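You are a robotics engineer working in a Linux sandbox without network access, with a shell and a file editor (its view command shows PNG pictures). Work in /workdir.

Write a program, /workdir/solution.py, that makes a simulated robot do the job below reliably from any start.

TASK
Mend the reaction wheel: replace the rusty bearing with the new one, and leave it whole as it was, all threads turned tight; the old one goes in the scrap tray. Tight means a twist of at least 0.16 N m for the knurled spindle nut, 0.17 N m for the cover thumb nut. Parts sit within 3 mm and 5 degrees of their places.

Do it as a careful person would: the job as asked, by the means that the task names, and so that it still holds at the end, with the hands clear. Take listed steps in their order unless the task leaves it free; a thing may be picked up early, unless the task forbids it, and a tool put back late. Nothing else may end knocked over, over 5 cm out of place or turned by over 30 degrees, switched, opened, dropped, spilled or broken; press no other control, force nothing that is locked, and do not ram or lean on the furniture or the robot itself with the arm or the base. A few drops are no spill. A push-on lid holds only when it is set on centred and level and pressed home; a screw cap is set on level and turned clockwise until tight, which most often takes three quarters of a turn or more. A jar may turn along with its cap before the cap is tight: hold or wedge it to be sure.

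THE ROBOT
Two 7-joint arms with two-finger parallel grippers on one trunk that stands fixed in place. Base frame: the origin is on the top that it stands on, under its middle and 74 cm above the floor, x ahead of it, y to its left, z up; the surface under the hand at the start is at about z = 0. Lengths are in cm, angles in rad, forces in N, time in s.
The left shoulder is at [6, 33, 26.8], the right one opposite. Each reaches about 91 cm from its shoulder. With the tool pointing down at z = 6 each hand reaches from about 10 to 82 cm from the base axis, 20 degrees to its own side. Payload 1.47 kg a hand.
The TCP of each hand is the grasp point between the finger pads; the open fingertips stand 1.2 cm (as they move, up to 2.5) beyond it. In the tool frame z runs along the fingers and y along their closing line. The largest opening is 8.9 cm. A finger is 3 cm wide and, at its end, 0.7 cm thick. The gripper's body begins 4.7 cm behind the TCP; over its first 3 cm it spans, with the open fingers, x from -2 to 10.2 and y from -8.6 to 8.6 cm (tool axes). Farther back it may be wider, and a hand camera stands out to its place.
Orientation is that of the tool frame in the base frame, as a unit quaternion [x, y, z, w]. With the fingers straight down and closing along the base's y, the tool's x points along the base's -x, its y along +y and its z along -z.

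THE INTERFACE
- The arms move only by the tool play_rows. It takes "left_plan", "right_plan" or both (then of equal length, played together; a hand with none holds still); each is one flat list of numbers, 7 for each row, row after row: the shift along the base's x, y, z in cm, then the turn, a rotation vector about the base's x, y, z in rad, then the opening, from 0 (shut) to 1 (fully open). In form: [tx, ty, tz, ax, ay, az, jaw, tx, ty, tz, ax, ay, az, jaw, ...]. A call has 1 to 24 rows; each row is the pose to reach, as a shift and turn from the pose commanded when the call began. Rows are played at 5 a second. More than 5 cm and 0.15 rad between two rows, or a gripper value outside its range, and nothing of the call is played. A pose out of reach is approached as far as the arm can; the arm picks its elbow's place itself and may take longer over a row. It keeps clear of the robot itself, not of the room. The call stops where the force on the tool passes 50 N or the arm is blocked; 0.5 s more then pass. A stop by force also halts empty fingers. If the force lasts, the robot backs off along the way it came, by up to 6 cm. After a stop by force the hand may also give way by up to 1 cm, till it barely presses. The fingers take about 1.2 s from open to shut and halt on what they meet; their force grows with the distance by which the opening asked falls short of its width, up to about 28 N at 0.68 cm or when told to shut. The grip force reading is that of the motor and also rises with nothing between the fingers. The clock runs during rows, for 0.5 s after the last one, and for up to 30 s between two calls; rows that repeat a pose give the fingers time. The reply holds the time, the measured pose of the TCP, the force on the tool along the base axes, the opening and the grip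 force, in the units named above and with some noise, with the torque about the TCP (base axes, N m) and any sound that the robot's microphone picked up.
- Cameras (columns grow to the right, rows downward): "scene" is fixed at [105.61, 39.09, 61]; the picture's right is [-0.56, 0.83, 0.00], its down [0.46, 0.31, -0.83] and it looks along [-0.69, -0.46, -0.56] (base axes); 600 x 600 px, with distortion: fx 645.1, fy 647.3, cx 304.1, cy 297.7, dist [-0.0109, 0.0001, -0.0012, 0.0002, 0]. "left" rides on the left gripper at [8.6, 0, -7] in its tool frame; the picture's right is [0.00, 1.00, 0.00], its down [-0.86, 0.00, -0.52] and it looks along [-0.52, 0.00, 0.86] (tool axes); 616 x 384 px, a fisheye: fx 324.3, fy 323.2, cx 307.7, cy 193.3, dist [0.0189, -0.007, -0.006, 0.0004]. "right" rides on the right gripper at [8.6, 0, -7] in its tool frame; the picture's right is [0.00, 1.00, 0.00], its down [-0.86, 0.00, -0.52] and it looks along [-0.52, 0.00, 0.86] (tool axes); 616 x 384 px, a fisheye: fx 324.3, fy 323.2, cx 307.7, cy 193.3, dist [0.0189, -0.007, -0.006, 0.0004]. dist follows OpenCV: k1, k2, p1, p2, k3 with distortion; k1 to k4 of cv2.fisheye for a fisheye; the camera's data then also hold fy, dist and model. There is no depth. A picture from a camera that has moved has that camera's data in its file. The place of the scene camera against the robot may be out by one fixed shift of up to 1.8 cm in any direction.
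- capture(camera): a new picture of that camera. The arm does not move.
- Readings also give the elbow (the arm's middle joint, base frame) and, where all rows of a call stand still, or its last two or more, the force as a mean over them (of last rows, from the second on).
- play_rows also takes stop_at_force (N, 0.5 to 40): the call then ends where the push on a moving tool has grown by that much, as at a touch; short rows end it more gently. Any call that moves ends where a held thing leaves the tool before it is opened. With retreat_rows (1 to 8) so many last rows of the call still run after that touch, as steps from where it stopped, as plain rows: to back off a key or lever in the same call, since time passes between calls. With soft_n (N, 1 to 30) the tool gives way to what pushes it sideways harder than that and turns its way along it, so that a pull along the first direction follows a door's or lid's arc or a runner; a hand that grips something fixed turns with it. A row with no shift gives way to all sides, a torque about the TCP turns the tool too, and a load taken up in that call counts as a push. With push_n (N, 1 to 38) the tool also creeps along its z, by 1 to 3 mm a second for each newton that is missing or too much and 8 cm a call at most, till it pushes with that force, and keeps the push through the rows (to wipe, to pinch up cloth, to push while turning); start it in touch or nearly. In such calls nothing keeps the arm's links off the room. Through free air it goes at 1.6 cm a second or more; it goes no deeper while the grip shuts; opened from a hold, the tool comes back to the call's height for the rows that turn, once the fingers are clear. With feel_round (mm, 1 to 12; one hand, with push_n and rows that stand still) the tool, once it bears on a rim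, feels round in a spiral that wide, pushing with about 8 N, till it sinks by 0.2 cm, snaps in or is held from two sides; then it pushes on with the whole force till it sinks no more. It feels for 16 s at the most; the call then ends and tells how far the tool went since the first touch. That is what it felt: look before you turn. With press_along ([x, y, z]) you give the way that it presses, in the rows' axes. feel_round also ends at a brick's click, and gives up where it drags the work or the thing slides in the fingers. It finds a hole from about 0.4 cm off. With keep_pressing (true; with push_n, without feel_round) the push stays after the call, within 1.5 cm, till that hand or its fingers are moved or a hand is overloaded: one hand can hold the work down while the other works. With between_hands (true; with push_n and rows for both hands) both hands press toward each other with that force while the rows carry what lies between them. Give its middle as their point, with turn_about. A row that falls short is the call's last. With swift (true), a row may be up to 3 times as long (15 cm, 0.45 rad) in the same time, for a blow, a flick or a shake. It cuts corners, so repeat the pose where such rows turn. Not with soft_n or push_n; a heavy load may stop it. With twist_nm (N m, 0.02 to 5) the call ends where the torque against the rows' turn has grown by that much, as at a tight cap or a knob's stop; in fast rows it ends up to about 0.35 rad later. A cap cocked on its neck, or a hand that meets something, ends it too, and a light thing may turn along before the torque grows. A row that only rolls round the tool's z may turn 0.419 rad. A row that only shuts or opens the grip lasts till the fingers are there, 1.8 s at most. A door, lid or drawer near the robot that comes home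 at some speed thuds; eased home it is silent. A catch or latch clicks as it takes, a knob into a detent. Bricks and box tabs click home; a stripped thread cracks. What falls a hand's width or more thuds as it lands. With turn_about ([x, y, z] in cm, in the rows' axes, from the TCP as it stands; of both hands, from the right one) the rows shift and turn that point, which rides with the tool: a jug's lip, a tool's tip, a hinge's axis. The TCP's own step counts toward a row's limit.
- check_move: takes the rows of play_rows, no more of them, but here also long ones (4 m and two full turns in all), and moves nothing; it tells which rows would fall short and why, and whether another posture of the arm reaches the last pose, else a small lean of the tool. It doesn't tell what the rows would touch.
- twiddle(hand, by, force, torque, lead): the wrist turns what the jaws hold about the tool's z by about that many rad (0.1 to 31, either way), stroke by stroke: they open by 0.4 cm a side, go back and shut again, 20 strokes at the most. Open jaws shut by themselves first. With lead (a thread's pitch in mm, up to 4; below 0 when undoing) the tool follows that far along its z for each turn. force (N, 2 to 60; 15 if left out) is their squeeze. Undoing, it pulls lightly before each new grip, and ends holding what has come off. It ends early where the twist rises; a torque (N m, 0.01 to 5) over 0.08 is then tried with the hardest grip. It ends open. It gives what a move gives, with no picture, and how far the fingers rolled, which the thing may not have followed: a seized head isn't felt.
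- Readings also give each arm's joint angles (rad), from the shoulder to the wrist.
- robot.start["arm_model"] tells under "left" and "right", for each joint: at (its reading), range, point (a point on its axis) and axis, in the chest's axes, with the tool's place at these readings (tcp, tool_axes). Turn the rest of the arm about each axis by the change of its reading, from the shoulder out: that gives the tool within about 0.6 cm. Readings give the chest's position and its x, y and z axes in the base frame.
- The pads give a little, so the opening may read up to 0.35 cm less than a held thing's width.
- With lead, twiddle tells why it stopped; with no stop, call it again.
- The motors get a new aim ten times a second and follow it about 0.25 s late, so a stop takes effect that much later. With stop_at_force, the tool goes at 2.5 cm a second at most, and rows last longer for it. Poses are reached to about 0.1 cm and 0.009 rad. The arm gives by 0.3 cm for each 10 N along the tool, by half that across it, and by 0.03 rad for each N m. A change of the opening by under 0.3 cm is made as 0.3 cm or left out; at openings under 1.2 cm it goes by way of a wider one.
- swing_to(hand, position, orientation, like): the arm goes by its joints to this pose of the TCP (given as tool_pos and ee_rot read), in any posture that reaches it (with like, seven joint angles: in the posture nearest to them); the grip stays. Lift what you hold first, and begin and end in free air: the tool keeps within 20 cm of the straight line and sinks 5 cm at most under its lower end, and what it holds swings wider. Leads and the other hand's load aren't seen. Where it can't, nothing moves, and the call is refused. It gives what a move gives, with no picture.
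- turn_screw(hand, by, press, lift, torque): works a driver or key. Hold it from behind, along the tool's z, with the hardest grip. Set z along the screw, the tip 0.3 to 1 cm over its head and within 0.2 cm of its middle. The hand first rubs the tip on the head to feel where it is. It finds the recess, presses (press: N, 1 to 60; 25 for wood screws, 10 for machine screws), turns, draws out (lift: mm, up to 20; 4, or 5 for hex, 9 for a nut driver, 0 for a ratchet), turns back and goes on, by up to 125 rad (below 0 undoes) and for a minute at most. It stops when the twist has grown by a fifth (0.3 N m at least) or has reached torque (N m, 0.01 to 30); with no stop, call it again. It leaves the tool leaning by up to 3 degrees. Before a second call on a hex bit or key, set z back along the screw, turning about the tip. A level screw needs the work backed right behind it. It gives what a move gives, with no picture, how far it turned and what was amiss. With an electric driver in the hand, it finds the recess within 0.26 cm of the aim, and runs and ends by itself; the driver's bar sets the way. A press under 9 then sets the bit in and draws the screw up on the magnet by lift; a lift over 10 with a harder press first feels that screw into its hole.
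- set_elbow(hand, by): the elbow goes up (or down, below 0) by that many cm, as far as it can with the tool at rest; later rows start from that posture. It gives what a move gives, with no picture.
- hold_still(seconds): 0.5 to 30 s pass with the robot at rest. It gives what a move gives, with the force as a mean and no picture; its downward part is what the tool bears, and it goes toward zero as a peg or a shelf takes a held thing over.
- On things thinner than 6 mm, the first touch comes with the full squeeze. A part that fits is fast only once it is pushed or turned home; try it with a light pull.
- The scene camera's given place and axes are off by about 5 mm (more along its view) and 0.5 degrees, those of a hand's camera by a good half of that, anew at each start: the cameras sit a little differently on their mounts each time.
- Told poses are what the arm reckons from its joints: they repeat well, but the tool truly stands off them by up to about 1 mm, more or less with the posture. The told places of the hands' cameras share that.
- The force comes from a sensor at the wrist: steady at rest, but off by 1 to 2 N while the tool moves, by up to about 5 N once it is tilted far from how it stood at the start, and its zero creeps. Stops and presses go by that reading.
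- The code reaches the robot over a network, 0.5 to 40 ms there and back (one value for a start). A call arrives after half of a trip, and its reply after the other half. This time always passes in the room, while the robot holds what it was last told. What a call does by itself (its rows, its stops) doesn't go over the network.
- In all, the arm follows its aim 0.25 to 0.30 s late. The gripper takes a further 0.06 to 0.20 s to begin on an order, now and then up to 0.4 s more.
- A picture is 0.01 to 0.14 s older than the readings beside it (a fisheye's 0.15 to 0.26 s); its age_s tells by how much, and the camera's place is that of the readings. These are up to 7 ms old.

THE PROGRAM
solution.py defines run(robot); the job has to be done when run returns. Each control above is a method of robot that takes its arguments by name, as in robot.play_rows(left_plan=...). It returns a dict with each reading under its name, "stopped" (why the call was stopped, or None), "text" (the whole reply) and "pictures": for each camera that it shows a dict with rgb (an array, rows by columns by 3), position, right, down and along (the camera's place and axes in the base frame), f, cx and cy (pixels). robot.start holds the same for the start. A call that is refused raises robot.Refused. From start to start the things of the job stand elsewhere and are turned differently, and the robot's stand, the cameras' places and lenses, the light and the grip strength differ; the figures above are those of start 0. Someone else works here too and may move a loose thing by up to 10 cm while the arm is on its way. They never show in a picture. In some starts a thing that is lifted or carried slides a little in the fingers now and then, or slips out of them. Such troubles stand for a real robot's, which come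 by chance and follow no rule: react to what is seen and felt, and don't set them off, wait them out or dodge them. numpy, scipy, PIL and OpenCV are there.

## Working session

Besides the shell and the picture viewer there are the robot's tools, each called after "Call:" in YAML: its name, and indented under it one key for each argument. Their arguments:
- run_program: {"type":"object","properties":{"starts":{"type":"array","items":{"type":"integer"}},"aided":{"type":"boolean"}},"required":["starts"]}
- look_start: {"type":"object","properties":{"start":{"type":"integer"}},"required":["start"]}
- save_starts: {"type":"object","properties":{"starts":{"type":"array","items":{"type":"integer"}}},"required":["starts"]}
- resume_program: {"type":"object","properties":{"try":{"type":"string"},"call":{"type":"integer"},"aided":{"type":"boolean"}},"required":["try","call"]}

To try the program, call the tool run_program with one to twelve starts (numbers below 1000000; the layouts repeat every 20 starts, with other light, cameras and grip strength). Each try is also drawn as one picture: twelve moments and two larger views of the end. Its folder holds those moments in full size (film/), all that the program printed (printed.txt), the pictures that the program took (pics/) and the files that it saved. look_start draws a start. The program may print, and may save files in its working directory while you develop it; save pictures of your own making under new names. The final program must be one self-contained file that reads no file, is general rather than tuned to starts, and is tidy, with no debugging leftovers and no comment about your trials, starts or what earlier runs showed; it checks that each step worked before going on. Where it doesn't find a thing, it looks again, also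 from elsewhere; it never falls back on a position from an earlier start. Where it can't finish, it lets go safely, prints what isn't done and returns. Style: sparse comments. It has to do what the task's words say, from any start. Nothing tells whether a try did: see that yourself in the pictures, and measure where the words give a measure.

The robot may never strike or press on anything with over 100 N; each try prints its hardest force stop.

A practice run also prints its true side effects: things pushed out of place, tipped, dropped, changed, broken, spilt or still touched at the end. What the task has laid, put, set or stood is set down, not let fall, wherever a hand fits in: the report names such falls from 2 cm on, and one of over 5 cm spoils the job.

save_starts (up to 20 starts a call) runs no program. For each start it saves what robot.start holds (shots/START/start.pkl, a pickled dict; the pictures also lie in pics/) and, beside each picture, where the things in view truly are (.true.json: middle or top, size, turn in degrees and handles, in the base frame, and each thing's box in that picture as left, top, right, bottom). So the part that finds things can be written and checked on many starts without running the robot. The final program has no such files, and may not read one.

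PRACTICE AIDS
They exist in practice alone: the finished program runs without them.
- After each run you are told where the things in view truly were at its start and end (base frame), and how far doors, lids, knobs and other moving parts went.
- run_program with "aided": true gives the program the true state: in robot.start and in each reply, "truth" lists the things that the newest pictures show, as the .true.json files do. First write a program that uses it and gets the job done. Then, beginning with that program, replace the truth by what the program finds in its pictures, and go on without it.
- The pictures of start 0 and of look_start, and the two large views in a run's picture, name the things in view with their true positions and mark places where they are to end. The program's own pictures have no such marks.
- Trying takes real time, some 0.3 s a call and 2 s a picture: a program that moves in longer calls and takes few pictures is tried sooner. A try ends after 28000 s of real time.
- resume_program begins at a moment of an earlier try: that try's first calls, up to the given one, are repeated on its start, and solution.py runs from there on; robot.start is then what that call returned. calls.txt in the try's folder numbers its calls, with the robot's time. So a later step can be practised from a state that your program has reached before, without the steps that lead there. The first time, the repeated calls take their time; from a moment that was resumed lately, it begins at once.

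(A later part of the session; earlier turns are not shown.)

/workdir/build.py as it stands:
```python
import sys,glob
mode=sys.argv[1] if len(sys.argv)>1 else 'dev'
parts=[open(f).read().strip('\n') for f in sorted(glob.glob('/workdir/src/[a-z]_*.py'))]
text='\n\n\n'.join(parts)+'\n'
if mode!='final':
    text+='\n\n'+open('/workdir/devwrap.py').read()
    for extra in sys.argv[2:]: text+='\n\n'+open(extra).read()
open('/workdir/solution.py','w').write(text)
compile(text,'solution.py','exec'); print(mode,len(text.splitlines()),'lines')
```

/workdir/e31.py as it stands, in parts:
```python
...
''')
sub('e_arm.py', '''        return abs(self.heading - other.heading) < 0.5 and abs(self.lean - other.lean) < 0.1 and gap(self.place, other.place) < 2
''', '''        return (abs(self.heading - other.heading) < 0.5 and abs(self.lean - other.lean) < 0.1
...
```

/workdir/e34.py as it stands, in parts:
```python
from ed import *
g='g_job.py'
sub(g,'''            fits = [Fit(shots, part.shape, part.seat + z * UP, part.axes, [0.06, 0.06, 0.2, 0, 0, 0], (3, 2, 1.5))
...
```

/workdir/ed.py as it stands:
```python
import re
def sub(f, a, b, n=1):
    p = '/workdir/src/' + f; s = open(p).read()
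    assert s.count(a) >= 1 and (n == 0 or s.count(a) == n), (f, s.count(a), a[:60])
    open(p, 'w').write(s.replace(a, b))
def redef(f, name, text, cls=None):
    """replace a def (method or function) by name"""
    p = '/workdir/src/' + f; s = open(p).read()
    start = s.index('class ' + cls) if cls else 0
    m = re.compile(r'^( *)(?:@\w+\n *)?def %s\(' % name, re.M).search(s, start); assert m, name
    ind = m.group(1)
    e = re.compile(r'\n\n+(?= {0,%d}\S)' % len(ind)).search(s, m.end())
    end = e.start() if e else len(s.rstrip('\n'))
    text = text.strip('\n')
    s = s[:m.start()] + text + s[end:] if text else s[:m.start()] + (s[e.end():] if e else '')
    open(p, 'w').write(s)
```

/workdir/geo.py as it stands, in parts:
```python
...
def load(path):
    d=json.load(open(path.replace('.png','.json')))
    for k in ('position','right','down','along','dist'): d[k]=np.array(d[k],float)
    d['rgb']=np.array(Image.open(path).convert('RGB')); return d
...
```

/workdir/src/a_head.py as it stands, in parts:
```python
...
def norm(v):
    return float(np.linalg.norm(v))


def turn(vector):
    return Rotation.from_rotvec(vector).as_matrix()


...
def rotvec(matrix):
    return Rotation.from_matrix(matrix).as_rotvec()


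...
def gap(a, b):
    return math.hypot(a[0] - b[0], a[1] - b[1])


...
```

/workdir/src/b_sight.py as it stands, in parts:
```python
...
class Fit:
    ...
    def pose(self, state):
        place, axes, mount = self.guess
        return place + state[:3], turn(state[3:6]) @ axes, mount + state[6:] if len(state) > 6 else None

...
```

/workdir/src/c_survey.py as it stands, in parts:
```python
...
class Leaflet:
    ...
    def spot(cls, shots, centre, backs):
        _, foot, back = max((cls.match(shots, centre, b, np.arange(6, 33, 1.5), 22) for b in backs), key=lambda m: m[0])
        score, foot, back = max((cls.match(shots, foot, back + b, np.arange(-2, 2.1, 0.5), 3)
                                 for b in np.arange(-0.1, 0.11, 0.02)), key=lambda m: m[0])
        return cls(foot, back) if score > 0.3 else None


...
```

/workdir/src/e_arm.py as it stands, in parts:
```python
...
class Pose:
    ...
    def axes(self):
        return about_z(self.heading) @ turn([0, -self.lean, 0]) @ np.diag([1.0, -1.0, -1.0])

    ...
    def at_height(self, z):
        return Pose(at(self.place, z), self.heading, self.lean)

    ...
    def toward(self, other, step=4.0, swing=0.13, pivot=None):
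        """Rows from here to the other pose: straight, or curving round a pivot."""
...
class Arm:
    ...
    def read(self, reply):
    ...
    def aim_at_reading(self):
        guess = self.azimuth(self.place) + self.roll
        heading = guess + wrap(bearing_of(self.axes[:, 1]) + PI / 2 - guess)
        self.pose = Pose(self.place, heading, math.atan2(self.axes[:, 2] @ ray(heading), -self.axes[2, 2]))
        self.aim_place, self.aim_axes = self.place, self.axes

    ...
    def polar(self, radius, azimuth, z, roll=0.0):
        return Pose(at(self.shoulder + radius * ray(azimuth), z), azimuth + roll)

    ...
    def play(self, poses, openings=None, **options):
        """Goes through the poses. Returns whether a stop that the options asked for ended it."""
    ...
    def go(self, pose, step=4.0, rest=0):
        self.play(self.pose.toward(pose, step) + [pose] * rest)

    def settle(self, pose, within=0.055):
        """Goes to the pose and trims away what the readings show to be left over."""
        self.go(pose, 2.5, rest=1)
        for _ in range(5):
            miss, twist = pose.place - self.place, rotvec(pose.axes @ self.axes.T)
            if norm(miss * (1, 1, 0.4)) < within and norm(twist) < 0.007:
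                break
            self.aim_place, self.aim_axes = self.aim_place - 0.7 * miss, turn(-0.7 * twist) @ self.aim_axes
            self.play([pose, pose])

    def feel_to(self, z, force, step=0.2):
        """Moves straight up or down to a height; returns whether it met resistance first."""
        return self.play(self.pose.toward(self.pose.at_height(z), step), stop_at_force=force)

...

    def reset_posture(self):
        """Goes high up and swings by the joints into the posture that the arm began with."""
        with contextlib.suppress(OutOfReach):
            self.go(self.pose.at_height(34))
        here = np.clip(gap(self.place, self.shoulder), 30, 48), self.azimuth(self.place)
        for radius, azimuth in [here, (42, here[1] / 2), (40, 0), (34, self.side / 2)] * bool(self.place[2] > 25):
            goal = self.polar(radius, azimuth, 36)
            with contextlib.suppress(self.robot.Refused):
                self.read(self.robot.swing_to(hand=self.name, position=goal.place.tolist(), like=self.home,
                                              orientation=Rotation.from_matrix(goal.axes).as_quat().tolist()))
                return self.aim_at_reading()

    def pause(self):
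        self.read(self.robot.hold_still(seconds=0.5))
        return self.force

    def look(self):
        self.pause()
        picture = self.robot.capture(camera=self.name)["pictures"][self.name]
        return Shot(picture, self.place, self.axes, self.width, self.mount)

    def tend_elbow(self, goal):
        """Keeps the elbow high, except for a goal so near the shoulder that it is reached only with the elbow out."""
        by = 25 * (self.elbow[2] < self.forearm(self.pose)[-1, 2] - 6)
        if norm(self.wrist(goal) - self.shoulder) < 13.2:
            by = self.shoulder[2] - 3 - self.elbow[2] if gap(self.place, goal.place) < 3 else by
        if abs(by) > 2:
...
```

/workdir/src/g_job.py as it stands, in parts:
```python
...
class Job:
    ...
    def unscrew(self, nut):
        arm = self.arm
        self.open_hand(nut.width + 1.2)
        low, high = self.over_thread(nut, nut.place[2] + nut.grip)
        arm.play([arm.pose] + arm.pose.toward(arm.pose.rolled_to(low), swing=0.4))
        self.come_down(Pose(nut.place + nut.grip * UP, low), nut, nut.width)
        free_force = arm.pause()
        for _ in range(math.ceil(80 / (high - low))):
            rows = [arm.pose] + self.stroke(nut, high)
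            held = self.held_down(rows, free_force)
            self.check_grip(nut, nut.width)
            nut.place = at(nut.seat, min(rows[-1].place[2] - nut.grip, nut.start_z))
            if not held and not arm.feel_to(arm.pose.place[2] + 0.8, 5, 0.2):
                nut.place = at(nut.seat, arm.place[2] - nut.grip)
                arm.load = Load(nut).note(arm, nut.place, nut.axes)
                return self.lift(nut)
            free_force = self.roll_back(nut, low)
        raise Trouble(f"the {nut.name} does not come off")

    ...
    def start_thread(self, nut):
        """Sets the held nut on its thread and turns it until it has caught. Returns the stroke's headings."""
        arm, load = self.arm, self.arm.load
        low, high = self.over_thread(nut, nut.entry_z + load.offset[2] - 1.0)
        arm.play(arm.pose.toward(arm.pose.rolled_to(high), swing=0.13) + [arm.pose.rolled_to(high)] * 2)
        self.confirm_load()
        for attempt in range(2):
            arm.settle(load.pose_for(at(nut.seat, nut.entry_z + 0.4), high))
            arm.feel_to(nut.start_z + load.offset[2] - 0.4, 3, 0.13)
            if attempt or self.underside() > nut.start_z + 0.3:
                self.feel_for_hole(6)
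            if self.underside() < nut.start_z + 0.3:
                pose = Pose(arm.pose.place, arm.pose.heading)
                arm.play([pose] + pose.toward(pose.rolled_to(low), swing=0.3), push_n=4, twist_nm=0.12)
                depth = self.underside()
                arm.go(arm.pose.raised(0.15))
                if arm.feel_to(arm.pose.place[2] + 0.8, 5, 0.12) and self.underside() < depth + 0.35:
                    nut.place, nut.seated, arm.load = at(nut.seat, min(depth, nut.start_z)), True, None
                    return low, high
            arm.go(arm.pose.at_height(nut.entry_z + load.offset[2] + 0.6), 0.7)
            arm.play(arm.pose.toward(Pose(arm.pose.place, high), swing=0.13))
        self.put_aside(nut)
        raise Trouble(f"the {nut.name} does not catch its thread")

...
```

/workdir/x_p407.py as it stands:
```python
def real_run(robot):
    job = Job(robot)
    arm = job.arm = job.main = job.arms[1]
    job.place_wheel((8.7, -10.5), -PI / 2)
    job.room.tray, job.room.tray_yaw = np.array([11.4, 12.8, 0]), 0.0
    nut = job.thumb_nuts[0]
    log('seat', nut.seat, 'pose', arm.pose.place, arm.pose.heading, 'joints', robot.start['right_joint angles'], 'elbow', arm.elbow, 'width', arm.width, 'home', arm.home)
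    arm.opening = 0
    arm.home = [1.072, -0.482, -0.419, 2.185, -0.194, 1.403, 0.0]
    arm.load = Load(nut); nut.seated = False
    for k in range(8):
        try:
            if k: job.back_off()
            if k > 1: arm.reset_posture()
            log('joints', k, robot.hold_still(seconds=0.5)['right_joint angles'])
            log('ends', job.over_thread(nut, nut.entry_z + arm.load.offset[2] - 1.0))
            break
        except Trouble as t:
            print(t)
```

```bash
cd /workdir && sed -n 266,380p runs/052_start421/log.txt | grep -v "roll_back\|^[0-9]* [0-9]* . screw_on\|tighten" | cut -c1-260 | head -n 80; sed -n 140,177p runs/052_start421/log.txt | cut -c1-170
```

```text
=== STEP put_on spindle nut call 303 real 492 cpu 24
306 538 l travel<pick_up<hold_well<put_o 11  [42.82 41.21 9.59] h0.22 l0.002 F[-0.1 -0.7 -0.5] T[0.13 -0.07 0.00] w4.65 j-0.02 e56   
307 540 l set_opening<open_hand<pick_up< 1  [42.82 41.21 9.58] h0.22 l0.002 F[-0.4 -0.9 -0.1] T[0.12 -0.08 0.00] w7.03 j-0.02 e56   
308 541 l pause<pick_up<hold_well<put_on hold  [42.82 41.21 9.59] h0.22 l0.002 F[-0.4 -0.9 -0.1] T[0.12 -0.07 0.00] w7.03 j-0.02 e56   
   sight spindle nut shot 34 span 1.5 at [42.82 41.22 -0.00] yaw 0.0 sup 0.60 n 63 err [0.22 0.02 -0.05] yaw -122.0 tilt 0
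310 542 l set_opening<open_hand<pick_up< 1  [42.82 41.20 9.58] h0.22 l0.002 F[-0.4 -0.8 -0.1] T[0.14 -0.08 0.01] w4.95 j-0.02 e56   
311 543 l settle<come_down<pick_up<hold_ 3  [42.83 41.18 5.41] h0.22 l0.002 F[-0.4 -0.9 -0.2] T[0.14 -0.07 0.00] w4.95 j0.01 e55   
312 545 l feel_to<come_down<pick_up<hold 7 stop_=7 [42.88 41.25 2.58] h0.22 l0.002 F[-0.2 -0.8 0.1] T[0.11 -0.04 0.00] w4.95 j0.03 e55   
313 547 l close_on<pick_up<hold_well<put 2  [42.86 41.24 2.58] h0.22 l0.002 F[-0.3 -0.7 -0.0] T[0.12 -0.05 0.00] w2.67 j0.03 e55   
314 548 l lift<pick_up<hold_well<put_on 2  [42.87 41.23 6.00] h0.22 l0.002 F[-0.1 -0.8 -0.6] T[0.13 -0.03 0.00] w2.67 j0.00 e56   
317 551 l travel<over_thread<start_threa 14  [29.69 20.73 12.80] h-0.48 l0.004 F[-0.2 -0.7 -0.6] T[0.10 -0.04 0.00] w2.67 j-0.23 e53   
320 557 l start_thread<screw_on<put_on 24  [29.66 20.72 12.87] h2.25 l0.004 F[-0.3 -0.6 -0.8] T[0.08 -0.04 0.00] w2.67 j2.13 e47   
321 558 l pause<check_load<confirm_load< hold  [29.66 20.72 12.87] h2.25 l0.004 F[-0.2 -0.6 -0.7] T[0.09 -0.03 0.00] w2.67 j2.13 e47   
   held spindle nut offset [-0.05 0.00 2.58] err [-0.21 -0.00 0.04] yaw -6.0 tilt 1
   check_load True shot 35 [-0.05 0.00 2.58] lean 0.000 err [-0.21 -0.00 0.04] yaw -6.0 tilt 1
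323 559 l settle<start_thread<screw_on<p 3  [29.71 20.75 10.39] h2.25 l0.006 F[0.6 0.0 2.5] T[0.16 -0.06 0.00] w2.67 j2.12 e48   
324 560 l settle<start_thread<screw_on<p 2  [29.71 20.74 10.39] h2.25 l0.006 F[0.1 0.8 4.9] T[0.16 -0.03 0.00] w2.67 j2.12 e48   
325 561 l settle<start_thread<screw_on<p 2  [29.69 20.71 10.38] h2.25 l0.006 F[1.1 1.4 6.9] T[0.17 -0.06 0.00] w2.67 j2.12 e48   
326 562 l settle<start_thread<screw_on<p 2  [29.68 20.70 10.38] h2.25 l0.006 F[1.0 1.2 6.9] T[0.17 -0.04 0.00] w2.67 j2.12 e48   
327 563 l settle<start_thread<screw_on<p 2  [29.67 20.68 10.38] h2.26 l0.002 F[1.7 0.7 8.9] T[0.15 -0.05 0.00] w2.67 j2.12 e48   
328 564 l settle<start_thread<screw_on<p 2  [29.67 20.67 10.38] h2.25 l0.002 F[0.4 1.1 11.9] T[0.15 -0.01 -0.01] w2.67 j2.12 e48   
329 565 l feel_to<start_thread<screw_on< 8 stop_=3 [29.61 20.72 10.33] h2.25 l0.003 F[0.3 -1.1 0.7] T[0.13 -0.05 0.01] w2.67 j2.12 e48 STOP stopped in row 3 (left hand): the force on the tool changed   
330 576 l feel_for_hole<start_thread<scr 2 push_=6 feel_=4 [29.33 20.59 10.12] h2.25 l0.012 F[0.1 -0.9 4.9] T[0.11 -0.06 0.00] w2.71 j2.13 e48 STOP stopped in row 2 (left hand): it sank and bears again, or is  {'the left tool went since the first touch': '[-0.
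331 576 l start_thread<screw_on<put_on 1  [29.32 20.51 10.46] h2.25 l0.012 F[-0.4 -0.8 -0.6] T[0.11 -0.08 0.00] w2.71 j2.14 e48   
332 577 l start_thread<screw_on<put_on 1  [29.31 20.53 10.53] h2.25 l0.002 F[-0.5 -0.7 -0.5] T[0.10 -0.08 0.00] w2.71 j2.13 e48   
333 578 l settle<start_thread<screw_on<p 2  [29.43 20.65 10.20] h2.25 l0.006 F[-6.3 -4.0 -0.8] T[0.07 0.07 -0.01] w2.71 j2.12 e48   
334 579 l settle<start_thread<screw_on<p 2  [29.45 20.66 10.20] h2.25 l0.014 F[-10.5 -6.4 -1.3] T[0.01 0.13 -0.03] w2.71 j2.12 e49   
335 580 l settle<start_thread<screw_on<p 2  [29.43 20.65 10.20] h2.25 l0.004 F[-13.9 -7.3 -0.4] T[-0.04 0.26 -0.03] w2.71 j2.12 e48   
336 581 l settle<start_thread<screw_on<p 2  [29.43 20.65 10.21] h2.25 l0.006 F[-15.6 -8.9 -2.4] T[-0.07 0.31 -0.03] w2.71 j2.13 e48   
337 582 l settle<start_thread<screw_on<p 2  [29.46 20.66 10.21] h2.25 l0.012 F[-20.6 -10.8 -0.3] T[-0.09 0.44 -0.05] w2.71 j2.13 e49   
338 583 l settle<start_thread<screw_on<p 2  [29.44 20.67 10.21] h2.25 l0.006 F[-22.9 -12.2 -1.9] T[-0.12 0.48 -0.06] w2.71 j2.12 e48   
339 584 l feel_to<start_thread<screw_on< 8 stop_=3 [29.42 20.66 10.19] h2.25 l0.008 F[-2.0 -1.7 -0.4] T[0.08 -0.03 0.00] w2.71 j2.12 e48 STOP stopped in row 2 (left hand): the force on the tool changed   
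340 592 l feel_for_hole<start_thread<scr 2 push_=6 feel_=4 [29.35 20.68 10.11] h2.25 l0.021 F[-0.1 -1.8 5.0] T[0.13 -0.03 0.01] w2.71 j2.12 e48 STOP stopped in row 2 (left hand): it sank and bears again, or is  {'the left tool went since the first touch': '[-0
341 592 l start_thread<screw_on<put_on 1  [29.31 20.71 10.45] h2.25 l0.022 F[-0.4 -0.9 -0.8] T[0.12 -0.07 0.00] w2.71 j2.12 e48   
342 593 l start_thread<screw_on<put_on 1  [29.35 20.65 10.48] h2.25 l0.002 F[-0.2 -0.9 -0.6] T[0.13 -0.04 0.00] w2.71 j2.13 e48   
345 599 l travel<put_aside<start_thread< 23  [42.69 41.23 6.14] h0.22 l0.003 F[-0.2 -0.8 -0.7] T[0.12 -0.07 0.00] w2.71 j0.01 e56   
346 600 l pause<check_load<put_aside<sta hold  [42.70 41.23 6.14] h0.22 l0.003 F[-0.4 -0.8 -0.7] T[0.09 -0.08 0.00] w2.71 j0.01 e56   
   held spindle nut offset [-0.05 0.00 2.58] err [0.25 0.01 0.31] yaw -120.0 tilt 1 BAD
   check_load True shot 36 [-0.05 0.00 2.89] lean 0.000 err [0.25 0.01 -0.00] yaw -120.0 tilt 1
348 601 l lay_down<put_aside<start_threa 1  [42.69 41.23 6.14] h0.22 l0.003 F[-0.4 -0.8 -0.7] T[0.10 -0.09 0.00] w2.71 j0.01 e56   
349 603 l feel_to<lay_down<put_aside<sta 6 stop_=5 [42.70 41.22 3.57] h0.22 l0.003 F[-0.3 -0.6 -0.6] T[0.09 -0.05 0.00] w2.71 j0.07 e55   
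350 604 l feel_to<lay_down<put_aside<sta 12 stop_=3.5 [42.71 41.23 2.89] h0.22 l0.003 F[-0.5 -0.8 0.1] T[0.11 -0.06 0.00] w2.71 j0.09 e55 STOP stopped in row 6 (left hand): the force on the tool changed   
351 606 l set_opening<let_go<lay_down<pu 1  [42.71 41.23 2.88] h0.22 l0.003 F[-0.3 -0.8 -0.2] T[0.11 -0.05 0.00] w4.32 j0.09 e55   
352 608 l let_go<lay_down<put_aside<star 7  [42.69 41.18 9.91] h0.22 l0.003 F[-0.4 -0.7 -0.1] T[0.08 -0.04 0.00] w4.32 j-0.05 e56   
353 608 l pause<check_laid<put_aside<sta hold  [42.68 41.17 9.90] h0.22 l0.003 F[-0.2 -0.6 -0.1] T[0.09 -0.02 0.00] w4.32 j-0.05 e56   
   sight spindle nut shot 37 span 2.0 at [42.65 41.30 -0.00] yaw 0.0 sup 0.61 n 63 err [0.25 -0.00 -0.05] yaw -120.0 tilt 0
   laid spindle nut  tilt 0 err [0.25 -0.00 -0.05] yaw -120.0 tilt 0
!!! the spindle nut does not catch its thread
355 609 l back_off 1  [42.69 41.18 9.90] h0.22 l0.003 F[-0.2 -0.6 -0.1] T[0.10 -0.02 0.00] w4.32 j-0.05 e56   
356 612 l feel_to<back_off 8 stop_=14 [42.69 41.17 13.03] h0.22 l0.002 F[-0.4 -0.6 -0.2] T[0.09 -0.08 0.00] w4.32 j-0.08 e56   
359 613 l travel<pick_up<hold_well<put_o 5  [42.63 41.23 9.66] h0.22 l0.003 F[0.0 -0.6 -0.5] T[0.09 -0.06 0.01] w4.32 j-0.05 e56   
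360 615 l set_opening<open_hand<pick_up< 1  [42.63 41.23 9.66] h0.22 l0.003 F[-0.3 -0.6 -0.2] T[0.10 -0.07 0.00] w7.03 j-0.05 e56   
361 616 l pause<pick_up<hold_well<put_on hold  [42.63 41.23 9.66] h0.22 l0.003 F[-0.3 -0.6 -0.2] T[0.10 -0.06 0.00] w7.03 j-0.05 e56   
   sight spindle nut shot 38 span 1.5 at [42.63 41.27 -0.00] yaw 0.0 sup 0.63 n 63 err [0.23 -0.03 -0.05] yaw -120.0 tilt 0
363 617 l set_opening<open_hand<pick_up< 1  [42.63 41.23 9.66] h0.22 l0.003 F[-0.3 -0.6 -0.2] T[0.11 -0.04 0.00] w4.92 j-0.05 e56   
364 618 l settle<come_down<pick_up<hold_ 3  [42.62 41.24 5.46] h0.22 l0.003 F[-0.2 -0.6 -0.2] T[0.09 -0.04 0.00] w4.92 j0.02 e55   
365 620 l feel_to<come_down<pick_up<hold 7 stop_=7 [42.61 41.30 2.69] h0.22 l0.003 F[-0.4 -0.8 -0.1] T[0.11 -0.06 0.00] w4.92 j0.08 e55   
366 622 l close_on<pick_up<hold_well<put 2  [42.59 41.29 2.67] h0.22 l0.003 F[-0.3 -0.8 -0.0] T[0.13 -0.04 0.00] w2.71 j0.08 e55   
367 623 l lift<pick_up<hold_well<put_on 2  [42.61 41.30 6.08] h0.22 l0.003 F[-0.5 -0.8 -1.0] T[0.12 -0.09 -0.01] w2.71 j0.00 e56   
370 627 l travel<over_thread<start_threa 14  [29.64 20.70 12.99] h-0.48 l0.003 F[-0.4 -0.8 -0.7] T[0.12 -0.07 0.00] w2.71 j-0.36 e52   
373 632 l start_thread<screw_on<put_on 24  [29.61 20.70 12.97] h2.38 l0.004 F[-0.2 -0.9 -0.7] T[0.12 -0.06 0.01] w2.71 j2.12 e42   
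374 633 l pause<check_load<confirm_load< hold  [29.61 20.69 12.97] h2.38 l0.004 F[-0.3 -0.8 -0.7] T[0.12 -0.04 0.00] w2.71 j2.12 e43   
   held spindle nut offset [0.04 0.00 2.67] err [-0.21 -0.07 0.05] yaw 3.0 tilt 1
   check_load True shot 39 [0.04 0.00 2.67] lean 0.000 err [-0.21 -0.07 0.05] yaw 3.0 tilt 1
376 634 l settle<start_thread<screw_on<p 3  [29.65 20.69 10.33] h2.38 l0.003 F[-0.4 -0.9 -0.6] T[0.13 -0.07 0.00] w2.71 j2.11 e43   
377 636 l feel_to<start_thread<screw_on< 8 stop_=3 [29.61 20.66 10.14] h2.38 l0.002 F[-0.3 -1.1 0.1] T[0.11 0.00 0.00] w2.71 j2.11 e43 STOP stopped in row 4 (left hand): the force on the tool changed   
378 642 l feel_for_hole<start_thread<scr 2 push_=6 feel_=4 [29.38 20.55 9.91] h2.37 l0.012 F[-1.4 -0.7 5.1] T[0.12 -0.10 0.00] w2.71 j2.10 e44 STOP stopped in row 2 (left hand): it sank and bears again, or is  {'the left tool went since the first touch': '[-0.
379 643 l start_thread<screw_on<put_on 18 push_=4 twist=0.12 [29.38 20.55 9.90] h2.36 l0.004 F[-0.5 -0.7 -0.1] T[0.08 -0.07 0.01] w2.71 j2.10 e44 STOP stopped in row 3 (left hand): the torque grew by the amount   
380 644 l start_thread<screw_on<put_on 1  [29.37 20.54 10.04] h2.36 l0.004 F[-0.4 -0.9 -0.8] T[0.14 -0.07 0.00] w2.71 j2.09 e44   
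381 646 l feel_to<start_thread<screw_on< 7 stop_=5 [29.36 20.58 10.88] h2.36 l0.004 F[-0.2 -0.7 -1.0] T[0.11 -0.04 0.00] w2.71 j2.10 e43   
382 647 l start_thread<screw_on<put_on 1  [29.37 20.53 10.61] h2.36 l0.004 F[-0.2 -0.7 -1.0] T[0.10 -0.03 0.00] w2.71 j2.10 e44   
383 648 l start_thread<screw_on<put_on 1  [29.36 20.54 10.59] h2.37 l0.004 F[-0.2 -0.7 -0.6] T[0.10 -0.04 0.00] w2.71 j2.12 e43   
384 649 l settle<start_thread<screw_on<p 2  [29.73 20.64 10.36] h2.37 l0.004 F[-0.2 -0.8 -1.0] T[0.12 -0.05 0.00] w2.71 j2.11 e44   
385 650 l settle<start_thread<screw_on<p 2  [29.71 20.64 10.34] h2.38 l0.006 F[-0.4 -0.8 -0.8] T[0.12 -0.06 0.00] w2.71 j2.12 e44   
386 650 l settle<start_thread<screw_on<p 2  [29.60 20.63 10.41] h2.37 l0.004 F[-0.5 -0.7 -0.8] T[0.10 -0.08 0.00] w2.71 j2.11 e44   
387 652 l settle<start_thread<screw_on<p 2  [29.68 20.65 10.38] h2.38 l0.008 F[-0.4 -0.9 -0.6] T[0.13 -0.07 0.01] w2.71 j2.12 e44   
388 652 l settle<start_thread<screw_on<p 2  [29.68 20.68 10.36] h2.37 l0.006 F[-0.3 -0.7 -0.6] T[0.10 -0.06 0.00] w2.71 j2.11 e44   
389 653 l settle<start_thread<screw_on<p 2  [29.67 20.67 10.34] h2.38 l0.006 F[-0.3 -0.9 -0.6] T[0.14 -0.06 0.00] w2.71 j2.12 e44   
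390 655 l feel_to<start_thread<screw_on< 8 stop_=3 [29.72 20.68 10.14] h2.38 l0.006 F[-0.6 -0.6 0.3] T[0.12 -0.07 0.01] w2.71 j2.12 e44 STOP stopped in row 4 (left hand): the force on the tool changed   
391 662 l feel_for_hole<start_thread<scr 2 push_=6 feel_=4 [29.37 20.53 9.92] h2.37 l0.018 F[-1.1 -1.0 5.1] T[0.12 -0.05 0.00] w2.71 j2.11 e44 STOP stopped in row 2 (left hand): it sank and bears again, or is  {'the left tool went since the first touch': '[-0.
=== STEP put_aside spindle nut call 163 real 305 cpu 17
164 311 l set_opening<open_hand<unscrew< 1  [30.12 -15.35 9.89] h-1.10 l0.003 F[-0.1 -0.2 -0.2] T[0.03 -0.02 0.00] w3.96 j0.18 e51   
167 315 l travel<over_thread<unscrew<put 13  [29.60 20.74 12.87] h-0.47 l0.004 F[-0.3 0.5 -0.2] T[0.03 -0.04 -0.01] w3.96 j-0.10 e53   
170 317 l unscrew<put_aside 8  [29.73 20.72 12.87] h-2.88 l0.004 F[-0.1 -0.3 0.0] T[0.03 -0.02 0.00] w3.96 j-2.22 e53   
171 318 l settle<come_down<unscrew<put_a 2  [29.65 20.75 11.71] h-2.88 l0.004 F[-0.1 -0.4 -0.2] T[0.06 -0.03 0.00] w3.96 j-2.21 e54   
172 319 l settle<come_down<unscrew<put_a 2  [29.64 20.64 11.72] h-2.88 l0.006 F[-0.3 -0.2 -0.4] T[0.02 -0.06 0.01] w3.96 j-2.21 e54   
173 321 l feel_to<come_down<unscrew<put_ 7 stop_=7 [29.66 20.64 8.86] h-2.88 l0.004 F[-0.1 -0.1 -0.3] T[0.00 -0.03 0.00] w3.93 j-2.21 e54   
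174 322 l pause<unscrew<put_aside hold  [29.66 20.64 8.87] h-2.88 l0.006 F[-0.1 -0.0 -0.2] T[0.01 -0.01 0.00] w3.93 j-2.21 e55   
175 326 l held_down<unscrew<put_aside 18  [29.55 20.51 8.97] h2.12 l0.006 F[-2.1 -7.4 -6.9] T[-0.11 0.02 -0.02] w2.71 j2.23 e53   
176 330 l roll_back<unscrew<put_aside 17  [29.62 20.62 9.00] h-2.88 l0.002 F[-0.4 -0.3 -0.4] T[0.04 -0.09 0.00] w3.63 j-2.22 e54   
177 335 l held_down<unscrew<put_aside 18  [29.50 20.56 9.08] h2.11 l0.006 F[-2.6 -7.7 -7.3] T[0.01 -0.15 -0.01] w2.81 j2.22 e53   
178 340 l roll_back<unscrew<put_aside 17  [29.68 20.67 9.14] h-2.89 l0.006 F[-0.3 -0.2 -0.1] T[0.06 -0.09 0.00] w3.70 j-2.22 e54   
179 344 l held_down<unscrew<put_aside 18  [29.56 20.50 9.24] h2.12 l0.006 F[-2.0 -7.1 -6.5] T[-0.10 0.03 -0.02] w2.71 j2.22 e53   
180 349 l roll_back<unscrew<put_aside 17  [29.65 20.66 9.25] h-2.89 l0.002 F[-0.1 -0.5 -0.1] T[0.04 -0.05 0.00] w3.63 j-2.22 e54   
181 353 l held_down<unscrew<put_aside 18  [29.54 20.52 9.34] h2.12 l0.004 F[-2.7 -7.3 -6.7] T[-0.06 -0.13 -0.03] w2.81 j2.22 e53   
182 358 l roll_back<unscrew<put_aside 17  [29.65 20.69 9.35] h-2.89 l0.004 F[-0.3 -0.5 -0.3] T[0.09 -0.09 -0.01] w3.70 j-2.23 e54   
183 362 l held_down<unscrew<put_aside 18  [29.53 20.54 9.44] h2.12 l0.008 F[-2.9 -7.5 -6.3] T[-0.03 -0.17 0.02] w2.71 j2.23 e53   
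184 366 l roll_back<unscrew<put_aside 17  [29.70 20.61 9.45] h-2.89 l0.004 F[-0.6 -0.3 -0.3] T[0.07 -0.07 -0.01] w3.63 j-2.21 e54   
185 371 l held_down<unscrew<put_aside 18  [29.53 20.50 9.55] h2.12 l0.006 F[-1.8 -7.8 -6.6] T[-0.13 0.01 -0.02] w2.81 j2.23 e53   
186 375 l roll_back<unscrew<put_aside 17  [29.67 20.62 9.60] h-2.89 l0.004 F[-0.3 -0.5 -0.4] T[0.08 -0.02 0.00] w3.70 j-2.21 e54   
187 380 l held_down<unscrew<put_aside 18  [29.54 20.53 9.71] h2.12 l0.008 F[-2.6 -7.0 -6.8] T[0.02 -0.09 -0.04] w2.77 j2.22 e53   
188 384 l roll_back<unscrew<put_aside 17  [29.67 20.67 9.67] h-2.89 l0.002 F[-0.2 -0.3 -0.2] T[0.08 -0.05 -0.01] w3.63 j-2.22 e54   
189 389 l held_down<unscrew<put_aside 18  [29.64 20.69 10.09] h2.11 l0.008 F[-0.6 -0.6 -0.7] T[0.08 -0.06 0.00] w2.77 j2.20 e53   
190 390 l feel_to<unscrew<put_aside 4 stop_=5 [29.65 20.68 10.97] h2.11 l0.008 F[-0.4 -0.5 -0.8] T[0.07 -0.06 0.00] w2.77 j2.21 e52   
191 391 l lift<unscrew<put_aside 1  [29.62 20.59 12.15] h2.11 l0.008 F[-0.4 -0.8 -0.8] T[0.12 -0.07 -0.01] w2.77 j2.21 e52   
194 396 l travel<put_aside 20  [42.65 41.16 6.22] h0.22 l0.003 F[-0.2 -0.5 -0.5] T[0.09 -0.05 0.00] w2.67 j0.00 e56   
195 397 l pause<check_load<put_aside hold  [42.65 41.16 6.22] h0.22 l0.003 F[-0.2 -0.6 -0.5] T[0.12 -0.05 0.00] w2.67 j0.00 e56   
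   held spindle nut offset [0.02 0.00 2.65] err [0.17 -0.04 -0.18] yaw -122.0 tilt 0
   check_load True shot 22 [0.02 0.00 2.65] lean 0.000 err [0.17 -0.04 -0.18] yaw -122.0 tilt 0
197 398 l lay_down<put_aside 1  [42.65 41.16 6.22] h0.22 l0.003 F[-0.2 -0.7 -0.5] T[0.09 -0.05 -0.01] w2.67 j0.00 e56   
198 400 l feel_to<lay_down<put_aside 7 stop_=5 [42.64 41.12 3.30] h0.22 l0.004 F[-0.1 -0.7 -0.6] T[0.10 -0.02 0.00] w2.67 j0.01 e55   
199 402 l feel_to<lay_down<put_aside 12 stop_=3.5 [42.66 41.13 2.48] h0.22 l0.003 F[-0.2 -0.5 0.5] T[0.06 0.00 0.00] w2.67 j0.01 e55 STOP stopped in row 8 (left hand): th
200 403 l set_opening<let_go<lay_down<pu 1  [42.65 41.12 2.47] h0.22 l0.003 F[-0.2 -0.6 0.2] T[0.09 -0.05 0.00] w4.22 j0.01 e55   
201 405 l let_go<lay_down<put_aside 7  [42.68 41.16 9.53] h0.22 l0.002 F[-0.3 -0.6 0.1] T[0.10 -0.04 0.00] w4.22 j-0.01 e56   
202 406 l pause<check_laid<put_aside hold  [42.68 41.16 9.51] h0.22 l0.002 F[-0.2 -0.7 -0.0] T[0.09 -0.06 0.00] w4.22 j-0.01 e56   
   sight spindle nut shot 23 span 2.0 at [42.80 41.21 -0.00] yaw 0.0 sup 0.62 n 63 err [0.20 0.01 -0.05] yaw -122.0 tilt 0
   laid spindle nut  tilt 0 err [0.20 0.01 -0.05] yaw -122.0 tilt 0
=== STEP put_aside flywheel call 203 real 384 cpu 18
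```

```bash
cd /workdir && cp -r src src_bak8 && cat > e35.py <<'E'
from ed import *
redef('e_arm.py', 'settle', '''
    def settle(self, pose, within=0.055):
        """Goes to the pose and trims away what the readings show to be left over, unless it touches something."""
        free_force = self.force
        self.go(pose, 2.5, rest=1)
        for _ in range(5):
            miss, twist = pose.place - self.place, rotvec(pose.axes @ self.axes.T)
            if norm(miss * (1, 1, 0.4)) < within and norm(twist) < 0.007 or norm(self.force - free_force) > 3.5:
                break
            self.aim_place, self.aim_axes = self.aim_place - 0.7 * miss, turn(-0.7 * twist) @ self.aim_axes
            self.play([pose, pose])
''')
redef('e_arm.py', 'reset_posture', '''
    def reset_posture(self):
        """Goes high up and swings by the joints into the posture that the arm began with.

        That is easiest where the upper arm stands upright, so the hand goes there if it fails on the spot.
        """
        radius, azimuth = np.clip(gap(self.place, self.shoulder), 30, 48), self.azimuth(self.place)
        upright = self.polar(47.6, azimuth / 2, 36, np.clip(self.roll, -2, 2))
        for start, first in (self.pose.at_height(34), (radius, azimuth)), (upright, (47.6, azimuth / 2)):
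            with contextlib.suppress(OutOfReach):
                self.play(self.pose.toward(start, pivot=self.shoulder) + [start])
            if self.place[2] < 25:
                return
            if any(self.swing_home(*goal) for goal in (first, (42, azimuth / 2), (40, 0), (34, self.side / 2))):
                return

    def swing_home(self, radius, azimuth):
        goal = self.polar(radius, azimuth, 36)
        try:
            self.read(self.robot.swing_to(hand=self.name, position=goal.place.tolist(), like=self.home,
                                          orientation=Rotation.from_matrix(goal.axes).as_quat().tolist()))
        except self.robot.Refused:
            return False
        self.aim_at_reading()
        return True
''')
sub('g_job.py', "if not held and not arm.feel_to(arm.pose.place[2] + 0.8, 5, 0.2):",
    "if (not held or nut.place[2] >= nut.start_z) and not arm.feel_to(arm.pose.place[2] + 0.8, 5, 0.2):")
sub('g_job.py', "arm.go(arm.pose.at_height(nut.entry_z + load.offset[2] + 0.6), 0.7)", "arm.go(arm.pose.at_height(nut.entry_z + load.offset[2] + 0.9), 0.7)")
E
python3 e35.py && python3 build.py dev x_p407.py; grep -h "held_down<unscrew\|feel_to<unscrew" runs/052_start407/log.txt | cut -c1-130 | tail -n 32
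```

```text
dev 2382 lines
144 265 r held_down<unscrew<put_aside 8  [8.66 -3.67 8.81] h0.07 l0.006 F[-4.5 1.5 -6.8] T[0.01 0.05 0.00] w2.35 j1.33 e56   
146 270 r held_down<unscrew<put_aside 8  [8.66 -3.68 8.86] h0.07 l0.004 F[-4.1 -0.4 -5.4] T[0.16 0.06 0.00] w2.32 j1.32 e56   
148 275 r held_down<unscrew<put_aside 8  [8.65 -3.67 8.84] h0.07 l0.007 F[-6.6 1.3 -4.5] T[0.10 0.04 0.01] w2.35 j1.32 e56   
150 280 r held_down<unscrew<put_aside 8  [8.63 -3.68 8.92] h0.07 l0.008 F[-6.4 1.1 -6.4] T[0.16 0.07 0.01] w2.41 j1.33 e56   
152 285 r held_down<unscrew<put_aside 8  [8.67 -3.67 8.91] h0.07 l0.006 F[-4.0 -0.0 -5.3] T[0.13 0.05 0.00] w2.32 j1.33 e56   
154 290 r held_down<unscrew<put_aside 8  [8.65 -3.67 8.91] h0.07 l0.008 F[-6.0 1.6 -6.5] T[0.03 0.15 -0.01] w2.35 j1.33 e56   
156 295 r held_down<unscrew<put_aside 8  [8.65 -3.68 8.98] h0.07 l0.003 F[-3.9 -0.1 -5.7] T[0.08 0.08 0.01] w2.41 j1.34 e56   
158 300 r held_down<unscrew<put_aside 8  [8.66 -3.65 8.96] h0.07 l0.008 F[-4.2 0.0 -5.8] T[0.11 0.09 0.00] w2.35 j1.34 e56   
160 305 r held_down<unscrew<put_aside 8  [8.64 -3.69 8.96] h0.07 l0.006 F[-6.7 1.8 -4.2] T[0.07 -0.04 0.01] w2.35 j1.33 e56   
162 310 r held_down<unscrew<put_aside 8  [8.60 -3.68 9.04] h0.07 l0.007 F[-6.1 1.5 -6.7] T[0.08 0.07 0.00] w2.41 j1.34 e56   
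164 315 r held_down<unscrew<put_aside 8  [8.57 -3.68 9.03] h0.07 l0.006 F[-6.7 1.2 -6.8] T[0.06 0.10 0.00] w2.35 j1.32 e56   
166 320 r held_down<unscrew<put_aside 8  [8.66 -3.67 9.02] h0.07 l0.007 F[-3.6 -0.2 -6.0] T[0.19 0.00 0.03] w2.32 j1.33 e56   
168 325 r held_down<unscrew<put_aside 8  [8.62 -3.69 9.09] h0.07 l0.006 F[-6.2 1.8 -6.5] T[-0.08 0.14 0.01] w2.35 j1.33 e56   
170 330 r held_down<unscrew<put_aside 8  [8.61 -3.66 9.06] h0.07 l0.007 F[-6.3 1.8 -4.5] T[-0.06 0.17 0.02] w2.41 j1.34 e56   
172 335 r held_down<unscrew<put_aside 8  [8.66 -3.67 9.11] h0.07 l0.009 F[-3.9 -0.3 -6.3] T[0.10 0.06 0.01] w2.35 j1.33 e56   
174 340 r held_down<unscrew<put_aside 8  [8.66 -3.65 9.09] h0.08 l0.007 F[-4.1 -0.3 -4.3] T[0.09 0.00 0.00] w2.35 j1.33 e56   
176 345 r held_down<unscrew<put_aside 8  [8.65 -3.67 9.15] h0.07 l0.006 F[-3.6 0.2 -5.9] T[0.06 0.13 0.04] w2.41 j1.34 e56   
178 350 r held_down<unscrew<put_aside 8  [8.70 -3.65 9.44] h0.07 l0.006 F[-2.0 -1.9 -1.4] T[-0.05 -0.02 0.01] w2.35 j1.33 e56   
179 352 r feel_to<unscrew<put_aside 4 stop_=5 [8.81 -3.50 10.31] h0.07 l0.002 F[0.0 -0.2 -0.6] T[0.03 -0.02 0.01] w2.35 j1.33 e55 
224 408 r held_down<unscrew<put_aside 14  [8.72 -10.52 8.92] h2.02 l0.007 F[1.2 -1.1 -7.5] T[-0.10 -0.19 0.03] w2.72 j-0.63 e52   
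226 415 r held_down<unscrew<put_aside 14  [8.67 -10.49 9.04] h2.03 l0.006 F[-2.2 2.0 -7.5] T[0.04 0.02 -0.01] w2.72 j-0.63 e52   
228 423 r held_down<unscrew<put_aside 14  [8.71 -10.53 9.09] h2.03 l0.004 F[-0.4 -2.4 -5.3] T[-0.11 -0.01 -0.01] w2.80 j-0.63 e52 
230 430 r held_down<unscrew<put_aside 14  [8.75 -10.55 9.21] h2.02 l0.008 F[-2.1 -1.6 -5.1] T[-0.02 -0.16 0.00] w2.77 j-0.62 e52  
232 438 r held_down<unscrew<put_aside 14  [8.71 -10.54 9.27] h2.02 l0.004 F[-1.5 -1.9 -5.3] T[-0.16 -0.03 0.00] w2.69 j-0.61 e52  
234 445 r held_down<unscrew<put_aside 14  [8.72 -10.51 9.36] h2.03 l0.009 F[1.0 -1.3 -7.7] T[-0.06 -0.05 0.00] w2.77 j-0.61 e52   
236 453 r held_down<unscrew<put_aside 14  [8.72 -10.55 9.39] h2.03 l0.010 F[-1.4 -2.0 -5.7] T[-0.05 -0.11 -0.01] w2.80 j-0.61 e52 
238 460 r held_down<unscrew<put_aside 14  [8.74 -10.57 9.49] h2.03 l0.007 F[-1.4 -2.1 -5.4] T[-0.02 -0.19 -0.02] w2.77 j-0.62 e52 
240 467 r held_down<unscrew<put_aside 14  [8.73 -10.55 9.59] h2.03 l0.007 F[-1.9 -1.4 -4.9] T[-0.08 -0.10 -0.01] w2.72 j-0.63 e52 
242 475 r held_down<unscrew<put_aside 14  [8.70 -10.51 9.66] h2.03 l0.006 F[-2.7 2.4 -6.8] T[0.03 -0.07 0.01] w2.77 j-0.62 e52   
244 482 r held_down<unscrew<put_aside 14  [8.72 -10.52 9.76] h2.03 l0.006 F[-1.0 -2.5 -5.4] T[-0.03 -0.14 0.00] w2.80 j-0.63 e52  
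246 490 r held_down<unscrew<put_aside 14  [8.71 -10.36 10.12] h2.02 l0.006 F[0.1 0.3 -0.8] T[-0.07 0.04 0.01] w2.72 j-0.61 e52   
247 491 r feel_to<unscrew<put_aside 4 stop_=5 [8.73 -10.31 10.92] h2.02 l0.006 F[0.3 0.2 -1.2] T[-0.04 0.04 0.01] w2.72 j-0.61 e52
```

Call:
resume_program:
  try: "051_start407"
  call: 803

```text
start 407: the program ran to its end; ended at 1284 s after 31 calls; force stops 0; side effects: rw nut0 is still touched; picture: runs/054_start407/film.png
truly, at the start (base frame, cm): new bearing middle [20.0, -13.2, 0.7], turned -2.0 degrees; domed wheel cover middle [8.7, -10.5, 6.9], turned 90.0 degrees; cover thumb nut middle [8.7, -17.3, 6.6], turned 90.0 degrees; cover thumb nut middle [8.7, -3.7, 6.6], turned 90.0 degrees; scrap top [11.4, 12.7, 0.4], turned -145.0 degrees; scrap tray middle [11.4, 12.7, 1.3], turned -145.0 degrees
truly, at the end (base frame, cm): domed wheel cover middle [8.8, -10.5, 6.9], turned 90.0 degrees; cover thumb nut middle [8.7, -17.4, 10.8], turned -36.0 degrees; cover thumb nut middle [8.7, -3.7, 6.6], turned 108.0 degrees; rusty bearing middle [11.6, 12.7, 1.1], turned 159.0 degrees; scrap top [11.4, 12.8, 0.4], turned -145.0 degrees; leaflet middle [-19.1, -4.0, 13.3], turned 83.0 degrees; scrap tray middle [11.4, 12.8, 1.3], turned -145.0 degrees
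no way to get the hand there
no way to get the hand there
```

```bash
cd /workdir && cut -c1-300 runs/054_start407/log.txt | awk '!/ check /{print} / check /{c++; if (c%7==1) print}' | tail -n 18; grep -n "start_z" src/d_parts.py
```

```text
2 check can_follow<reachable<best_pose right hand would fall short: row 3 (row 3: the arm would meet the robot's body; short by 3.5 cm and 0.0 rad; another posture of the arm reaches the last pose)
!!! no way to get the hand there
9 1264 r back_off 1  [23.32 -4.37 6.39] h1.03 l0.002 F[0.0 0.8 -0.8] T[-0.13 0.01 0.01] w2.41 j0.12 e56   
10 1268 r feel_to<back_off 17 stop_=14 [23.30 -4.37 12.89] h1.03 l0.003 F[-0.3 0.6 -0.9] T[-0.09 -0.03 0.00] w2.41 j0.19 e55   
11 1269 r  hold  [23.30 -4.38 12.87] h1.03 l0.002 F[-0.3 0.5 -1.0] T[-0.10 -0.02 0.00] w2.41 j0.19 e55   
joints 1 [-1.574, 0.356, 2.592, 2.656, -0.251, 0.808, 0.19]
12 check can_follow<reachable<best_pose right hand would fall short: row 3 (row 3: the arm would meet the robot's body; short by 3.5 cm and 0.0 rad; another posture of the arm reaches the last pose)
!!! no way to get the hand there
19 1270 r back_off 1  [23.30 -4.38 12.88] h1.03 l0.002 F[-0.3 0.5 -1.0] T[-0.09 -0.03 0.00] w2.41 j0.19 e55   
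20 1272 r reset_posture 7  [23.29 -4.40 33.89] h1.03 l0.004 F[-0.1 0.5 -0.8] T[-0.08 -0.01 0.01] w2.41 j0.23 e54   
21 1276 r swing_home<reset_posture swin posit=[23.3, -4.380000000000003, 36.0] like=[1.072, -0.482, -0.419, 2.185, -0.194, 1.403, 0.0] orien=[0.8710072631758364, 0.4912701369867085, 0.0, 0.0] [23.27 -4.35 36.03] h1.03 l0.002 F[0.2 0.5 -0.8] T[-0.09 0.04 0.01] w2.41 j0.06 e55   
22 1278 r  hold  [23.29 -4.33 36.03] h1.03 l0.002 F[0.1 0.5 -1.0] T[-0.07 0.02 0.00] w2.41 j0.06 e55   
joints 2 [1.197, -0.485, -0.126, 2.115, -0.058, 1.504, 0.061]
25 1282 r travel<over_thread 16  [8.74 -17.29 12.71] h1.40 l0.004 F[0.3 0.4 -0.7] T[-0.06 0.07 0.01] w2.41 j-0.02 e40   
26 1284 r tend_elbow<over_thread set_ by=-16.400000000000002 [8.74 -17.30 12.71] h1.40 l0.004 F[0.3 0.1 -0.6] T[-0.03 0.06 0.01] w2.41 j-0.00 e40   
27 check can_follow<over_thread right hand would fall short: row 10, 11 (row 10: joint 4, 7 at its end (1 is at the shoulder); short by 0.0 cm and 0.175 rad; another posture of the arm reaches the last pose)
ends [np.float64(-0.47676226354585904), np.float64(3.585362736454141)]
END calls 31 real 35 cpu 1
30:    seat_z, start_z, entry_z: its height when fitted, on the start of its thread and on the tip of its pin;
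98:    seat_z, entry_z, start_z, pitch = 5.6, 6.8, 6.2, 0.1
112:    seat_z, entry_z, start_z, pitch = 6.25, 7.3, 7.15, 0.15
```

```bash
cd /workdir && cat >> x_p407.py <<'E'
_sh = Arm.swing_home; _cnt = [0]
def _skip(self, *g):
    _cnt[0] += 1
    return _cnt[0] > 4 and _sh(self, *g)
Arm.swing_home = _skip
E
python3 build.py dev x_p407.py
```

```text
dev 2387 lines
```

Call:
resume_program:
  try: "051_start407"
  call: 803

```text
start 407: the program ran to its end; ended at 1313 s after 85 calls; force stops 0; side effects: rw nut0 is still touched; picture: runs/055_start407/film.png
truly, at the start (base frame, cm): new bearing middle [20.0, -13.2, 0.7], turned -2.0 degrees; domed wheel cover middle [8.7, -10.5, 6.9], turned 90.0 degrees; cover thumb nut middle [8.7, -17.3, 6.6], turned 90.0 degrees; cover thumb nut middle [8.7, -3.7, 6.6], turned 90.0 degrees; scrap top [11.4, 12.7, 0.4], turned -145.0 degrees; scrap tray middle [11.4, 12.7, 1.3], turned -145.0 degrees
truly, at the end (base frame, cm): domed wheel cover middle [8.8, -10.5, 6.9], turned 90.0 degrees; cover thumb nut middle [47.4, -9.6, 34.1], turned -87.0 degrees; cover thumb nut middle [8.7, -3.7, 6.6], turned 108.0 degrees; rusty bearing middle [11.6, 12.7, 1.1], turned 159.0 degrees; scrap top [11.4, 12.8, 0.4], turned -145.0 degrees
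no way to get the hand there
no way to get the hand there
no way to get the hand there
no way to get the hand there
no way to get the hand there
no way to get the hand there
no way to get the hand there
no way to get the hand there
```

```bash
cd /workdir && cut -c1-300 runs/055_start407/log.txt | awk '!/ check /{print} / check /{c++; if (c%7==1) print}' | tail -n 12; grep -n -B6 -A3 "swing_to.*REFUSED" runs/046_start350/log.txt | cut -c1-200 | head -n 60
```

```text
67 1306 r  hold  [47.41 -9.61 36.02] h0.51 l0.006 F[-0.3 0.2 -1.1] T[-0.07 -0.05 0.01] w2.41 j0.00 e56   
joints 6 [-1.916, -0.002, 2.429, 1.66, 0.005, 1.487, 0.002]
68 check can_follow<reachable<best_pose right hand would fall short: row 7 (row 7: the arm would meet the robot's body; short by 3.5 cm and 0.0 rad; another posture of the arm reaches the last pose)
!!! no way to get the hand there
75 1307 r back_off 1  [47.40 -9.58 36.01] h0.52 l0.006 F[-0.3 0.0 -1.3] T[-0.02 -0.03 0.01] w2.41 j0.00 e56   
76 1308 r reset_posture 2  [47.36 -9.64 34.00] h0.52 l0.004 F[-0.4 0.4 -1.0] T[-0.09 -0.04 0.01] w2.41 j0.01 e56   
77 1311 r swing_home<reset_posture swin posit=[47.4, -9.579999999999998, 36.0] like=[1.072, -0.482, -0.419, 2.185, -0.194, 1.403, 0.0] orien=[0.9670529103939702, 0.2545754671969627, 0.0, 0.0] [47.42 -9.53 36.01] h0.51 l0.006 F[-0.1 0.0 -1.1] T[-0.02 0.00 0.00] w2.41 j0.01 e56   
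78 1312 r  hold  [47.42 -9.53 36.00] h0.51 l0.006 F[-0.1 0.2 -0.8] T[-0.03 -0.02 0.00] w2.41 j0.01 e56   
joints 7 [-1.885, 0.002, 2.405, 1.663, -0.007, 1.48, 0.009]
79 check can_follow<reachable<best_pose right hand would fall short: row 7 (row 7: the arm would meet the robot's body; short by 3.5 cm and 0.0 rad; another posture of the arm reaches the last pose)
!!! no way to get the hand there
END calls 85 real 99 cpu 1
635-!!! something lies where the spindle nut was to go
636-!!! Stopped: giving up on the spindle nut. Not done: fit the spindle nut; fit the cover; fit the thumb nut; fit the thumb nut; check that the first thumb nut is still tight.
637-792 1176 l back_off<withdraw 1  [34.01 32.69 6.47] h-1.24 l0.898 F[-0.4 0.2 -2.4] T[-0.22 -0.13 0.06] w2.67 j0.74 e45   
638-793 1180 l feel_to<back_off<withdraw 17 stop_=14 [34.07 32.67 12.96] h-1.24 l0.899 F[-0.1 0.3 -2.1] T[-0.22 -0.09 0.00] w2.67 j0.78 e50   
639-795 1182 l travel<straighten<back_off<wit 9  [34.02 32.66 12.99] h-1.24 l0.002 F[0.8 -0.5 0.3] T[0.05 0.16 -0.03] w2.67 j1.56 e55   
640-796 1184 l reset_posture<straighten<back_ 6  [34.01 32.68 33.99] h-1.24 l0.002 F[0.9 -0.2 -0.1] T[0.00 0.16 -0.01] w2.67 j1.44 e54   
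641:797 swing_to reset_posture<straighten<back_ REFUSED it found no way there; nothing moved
642:798 swing_to reset_posture<straighten<back_ REFUSED it found no way there; nothing moved
643:799 swing_to reset_posture<straighten<back_ REFUSED it found no way there; nothing moved
644:800 swing_to reset_posture<straighten<back_ REFUSED it found no way there; nothing moved
645-803 1189 l travel<put_aside<<lambda><with 19  [49.99 49.15 5.08] h-1.16 l0.895 F[0.1 -0.2 -2.7] T[-0.25 -0.10 -0.01] w2.67 j1.03 e35   
646-804 1190 l lay_down<put_aside<<lambda><wi 1  [49.99 49.15 5.09] h-1.16 l0.895 F[0.1 -0.2 -2.7] T[-0.22 -0.10 0.01] w2.67 j1.03 e35   
647-805 1192 l feel_to<lay_down<put_aside<<la 7 stop_=5 [50.03 49.17 2.78] h-1.16 l0.895 F[0.0 0.1 -1.9] T[-0.21 -0.13 0.03] w2.67 j1.01 e33 STOP stopped in row 7 (left hand): the force on the tool ch
```

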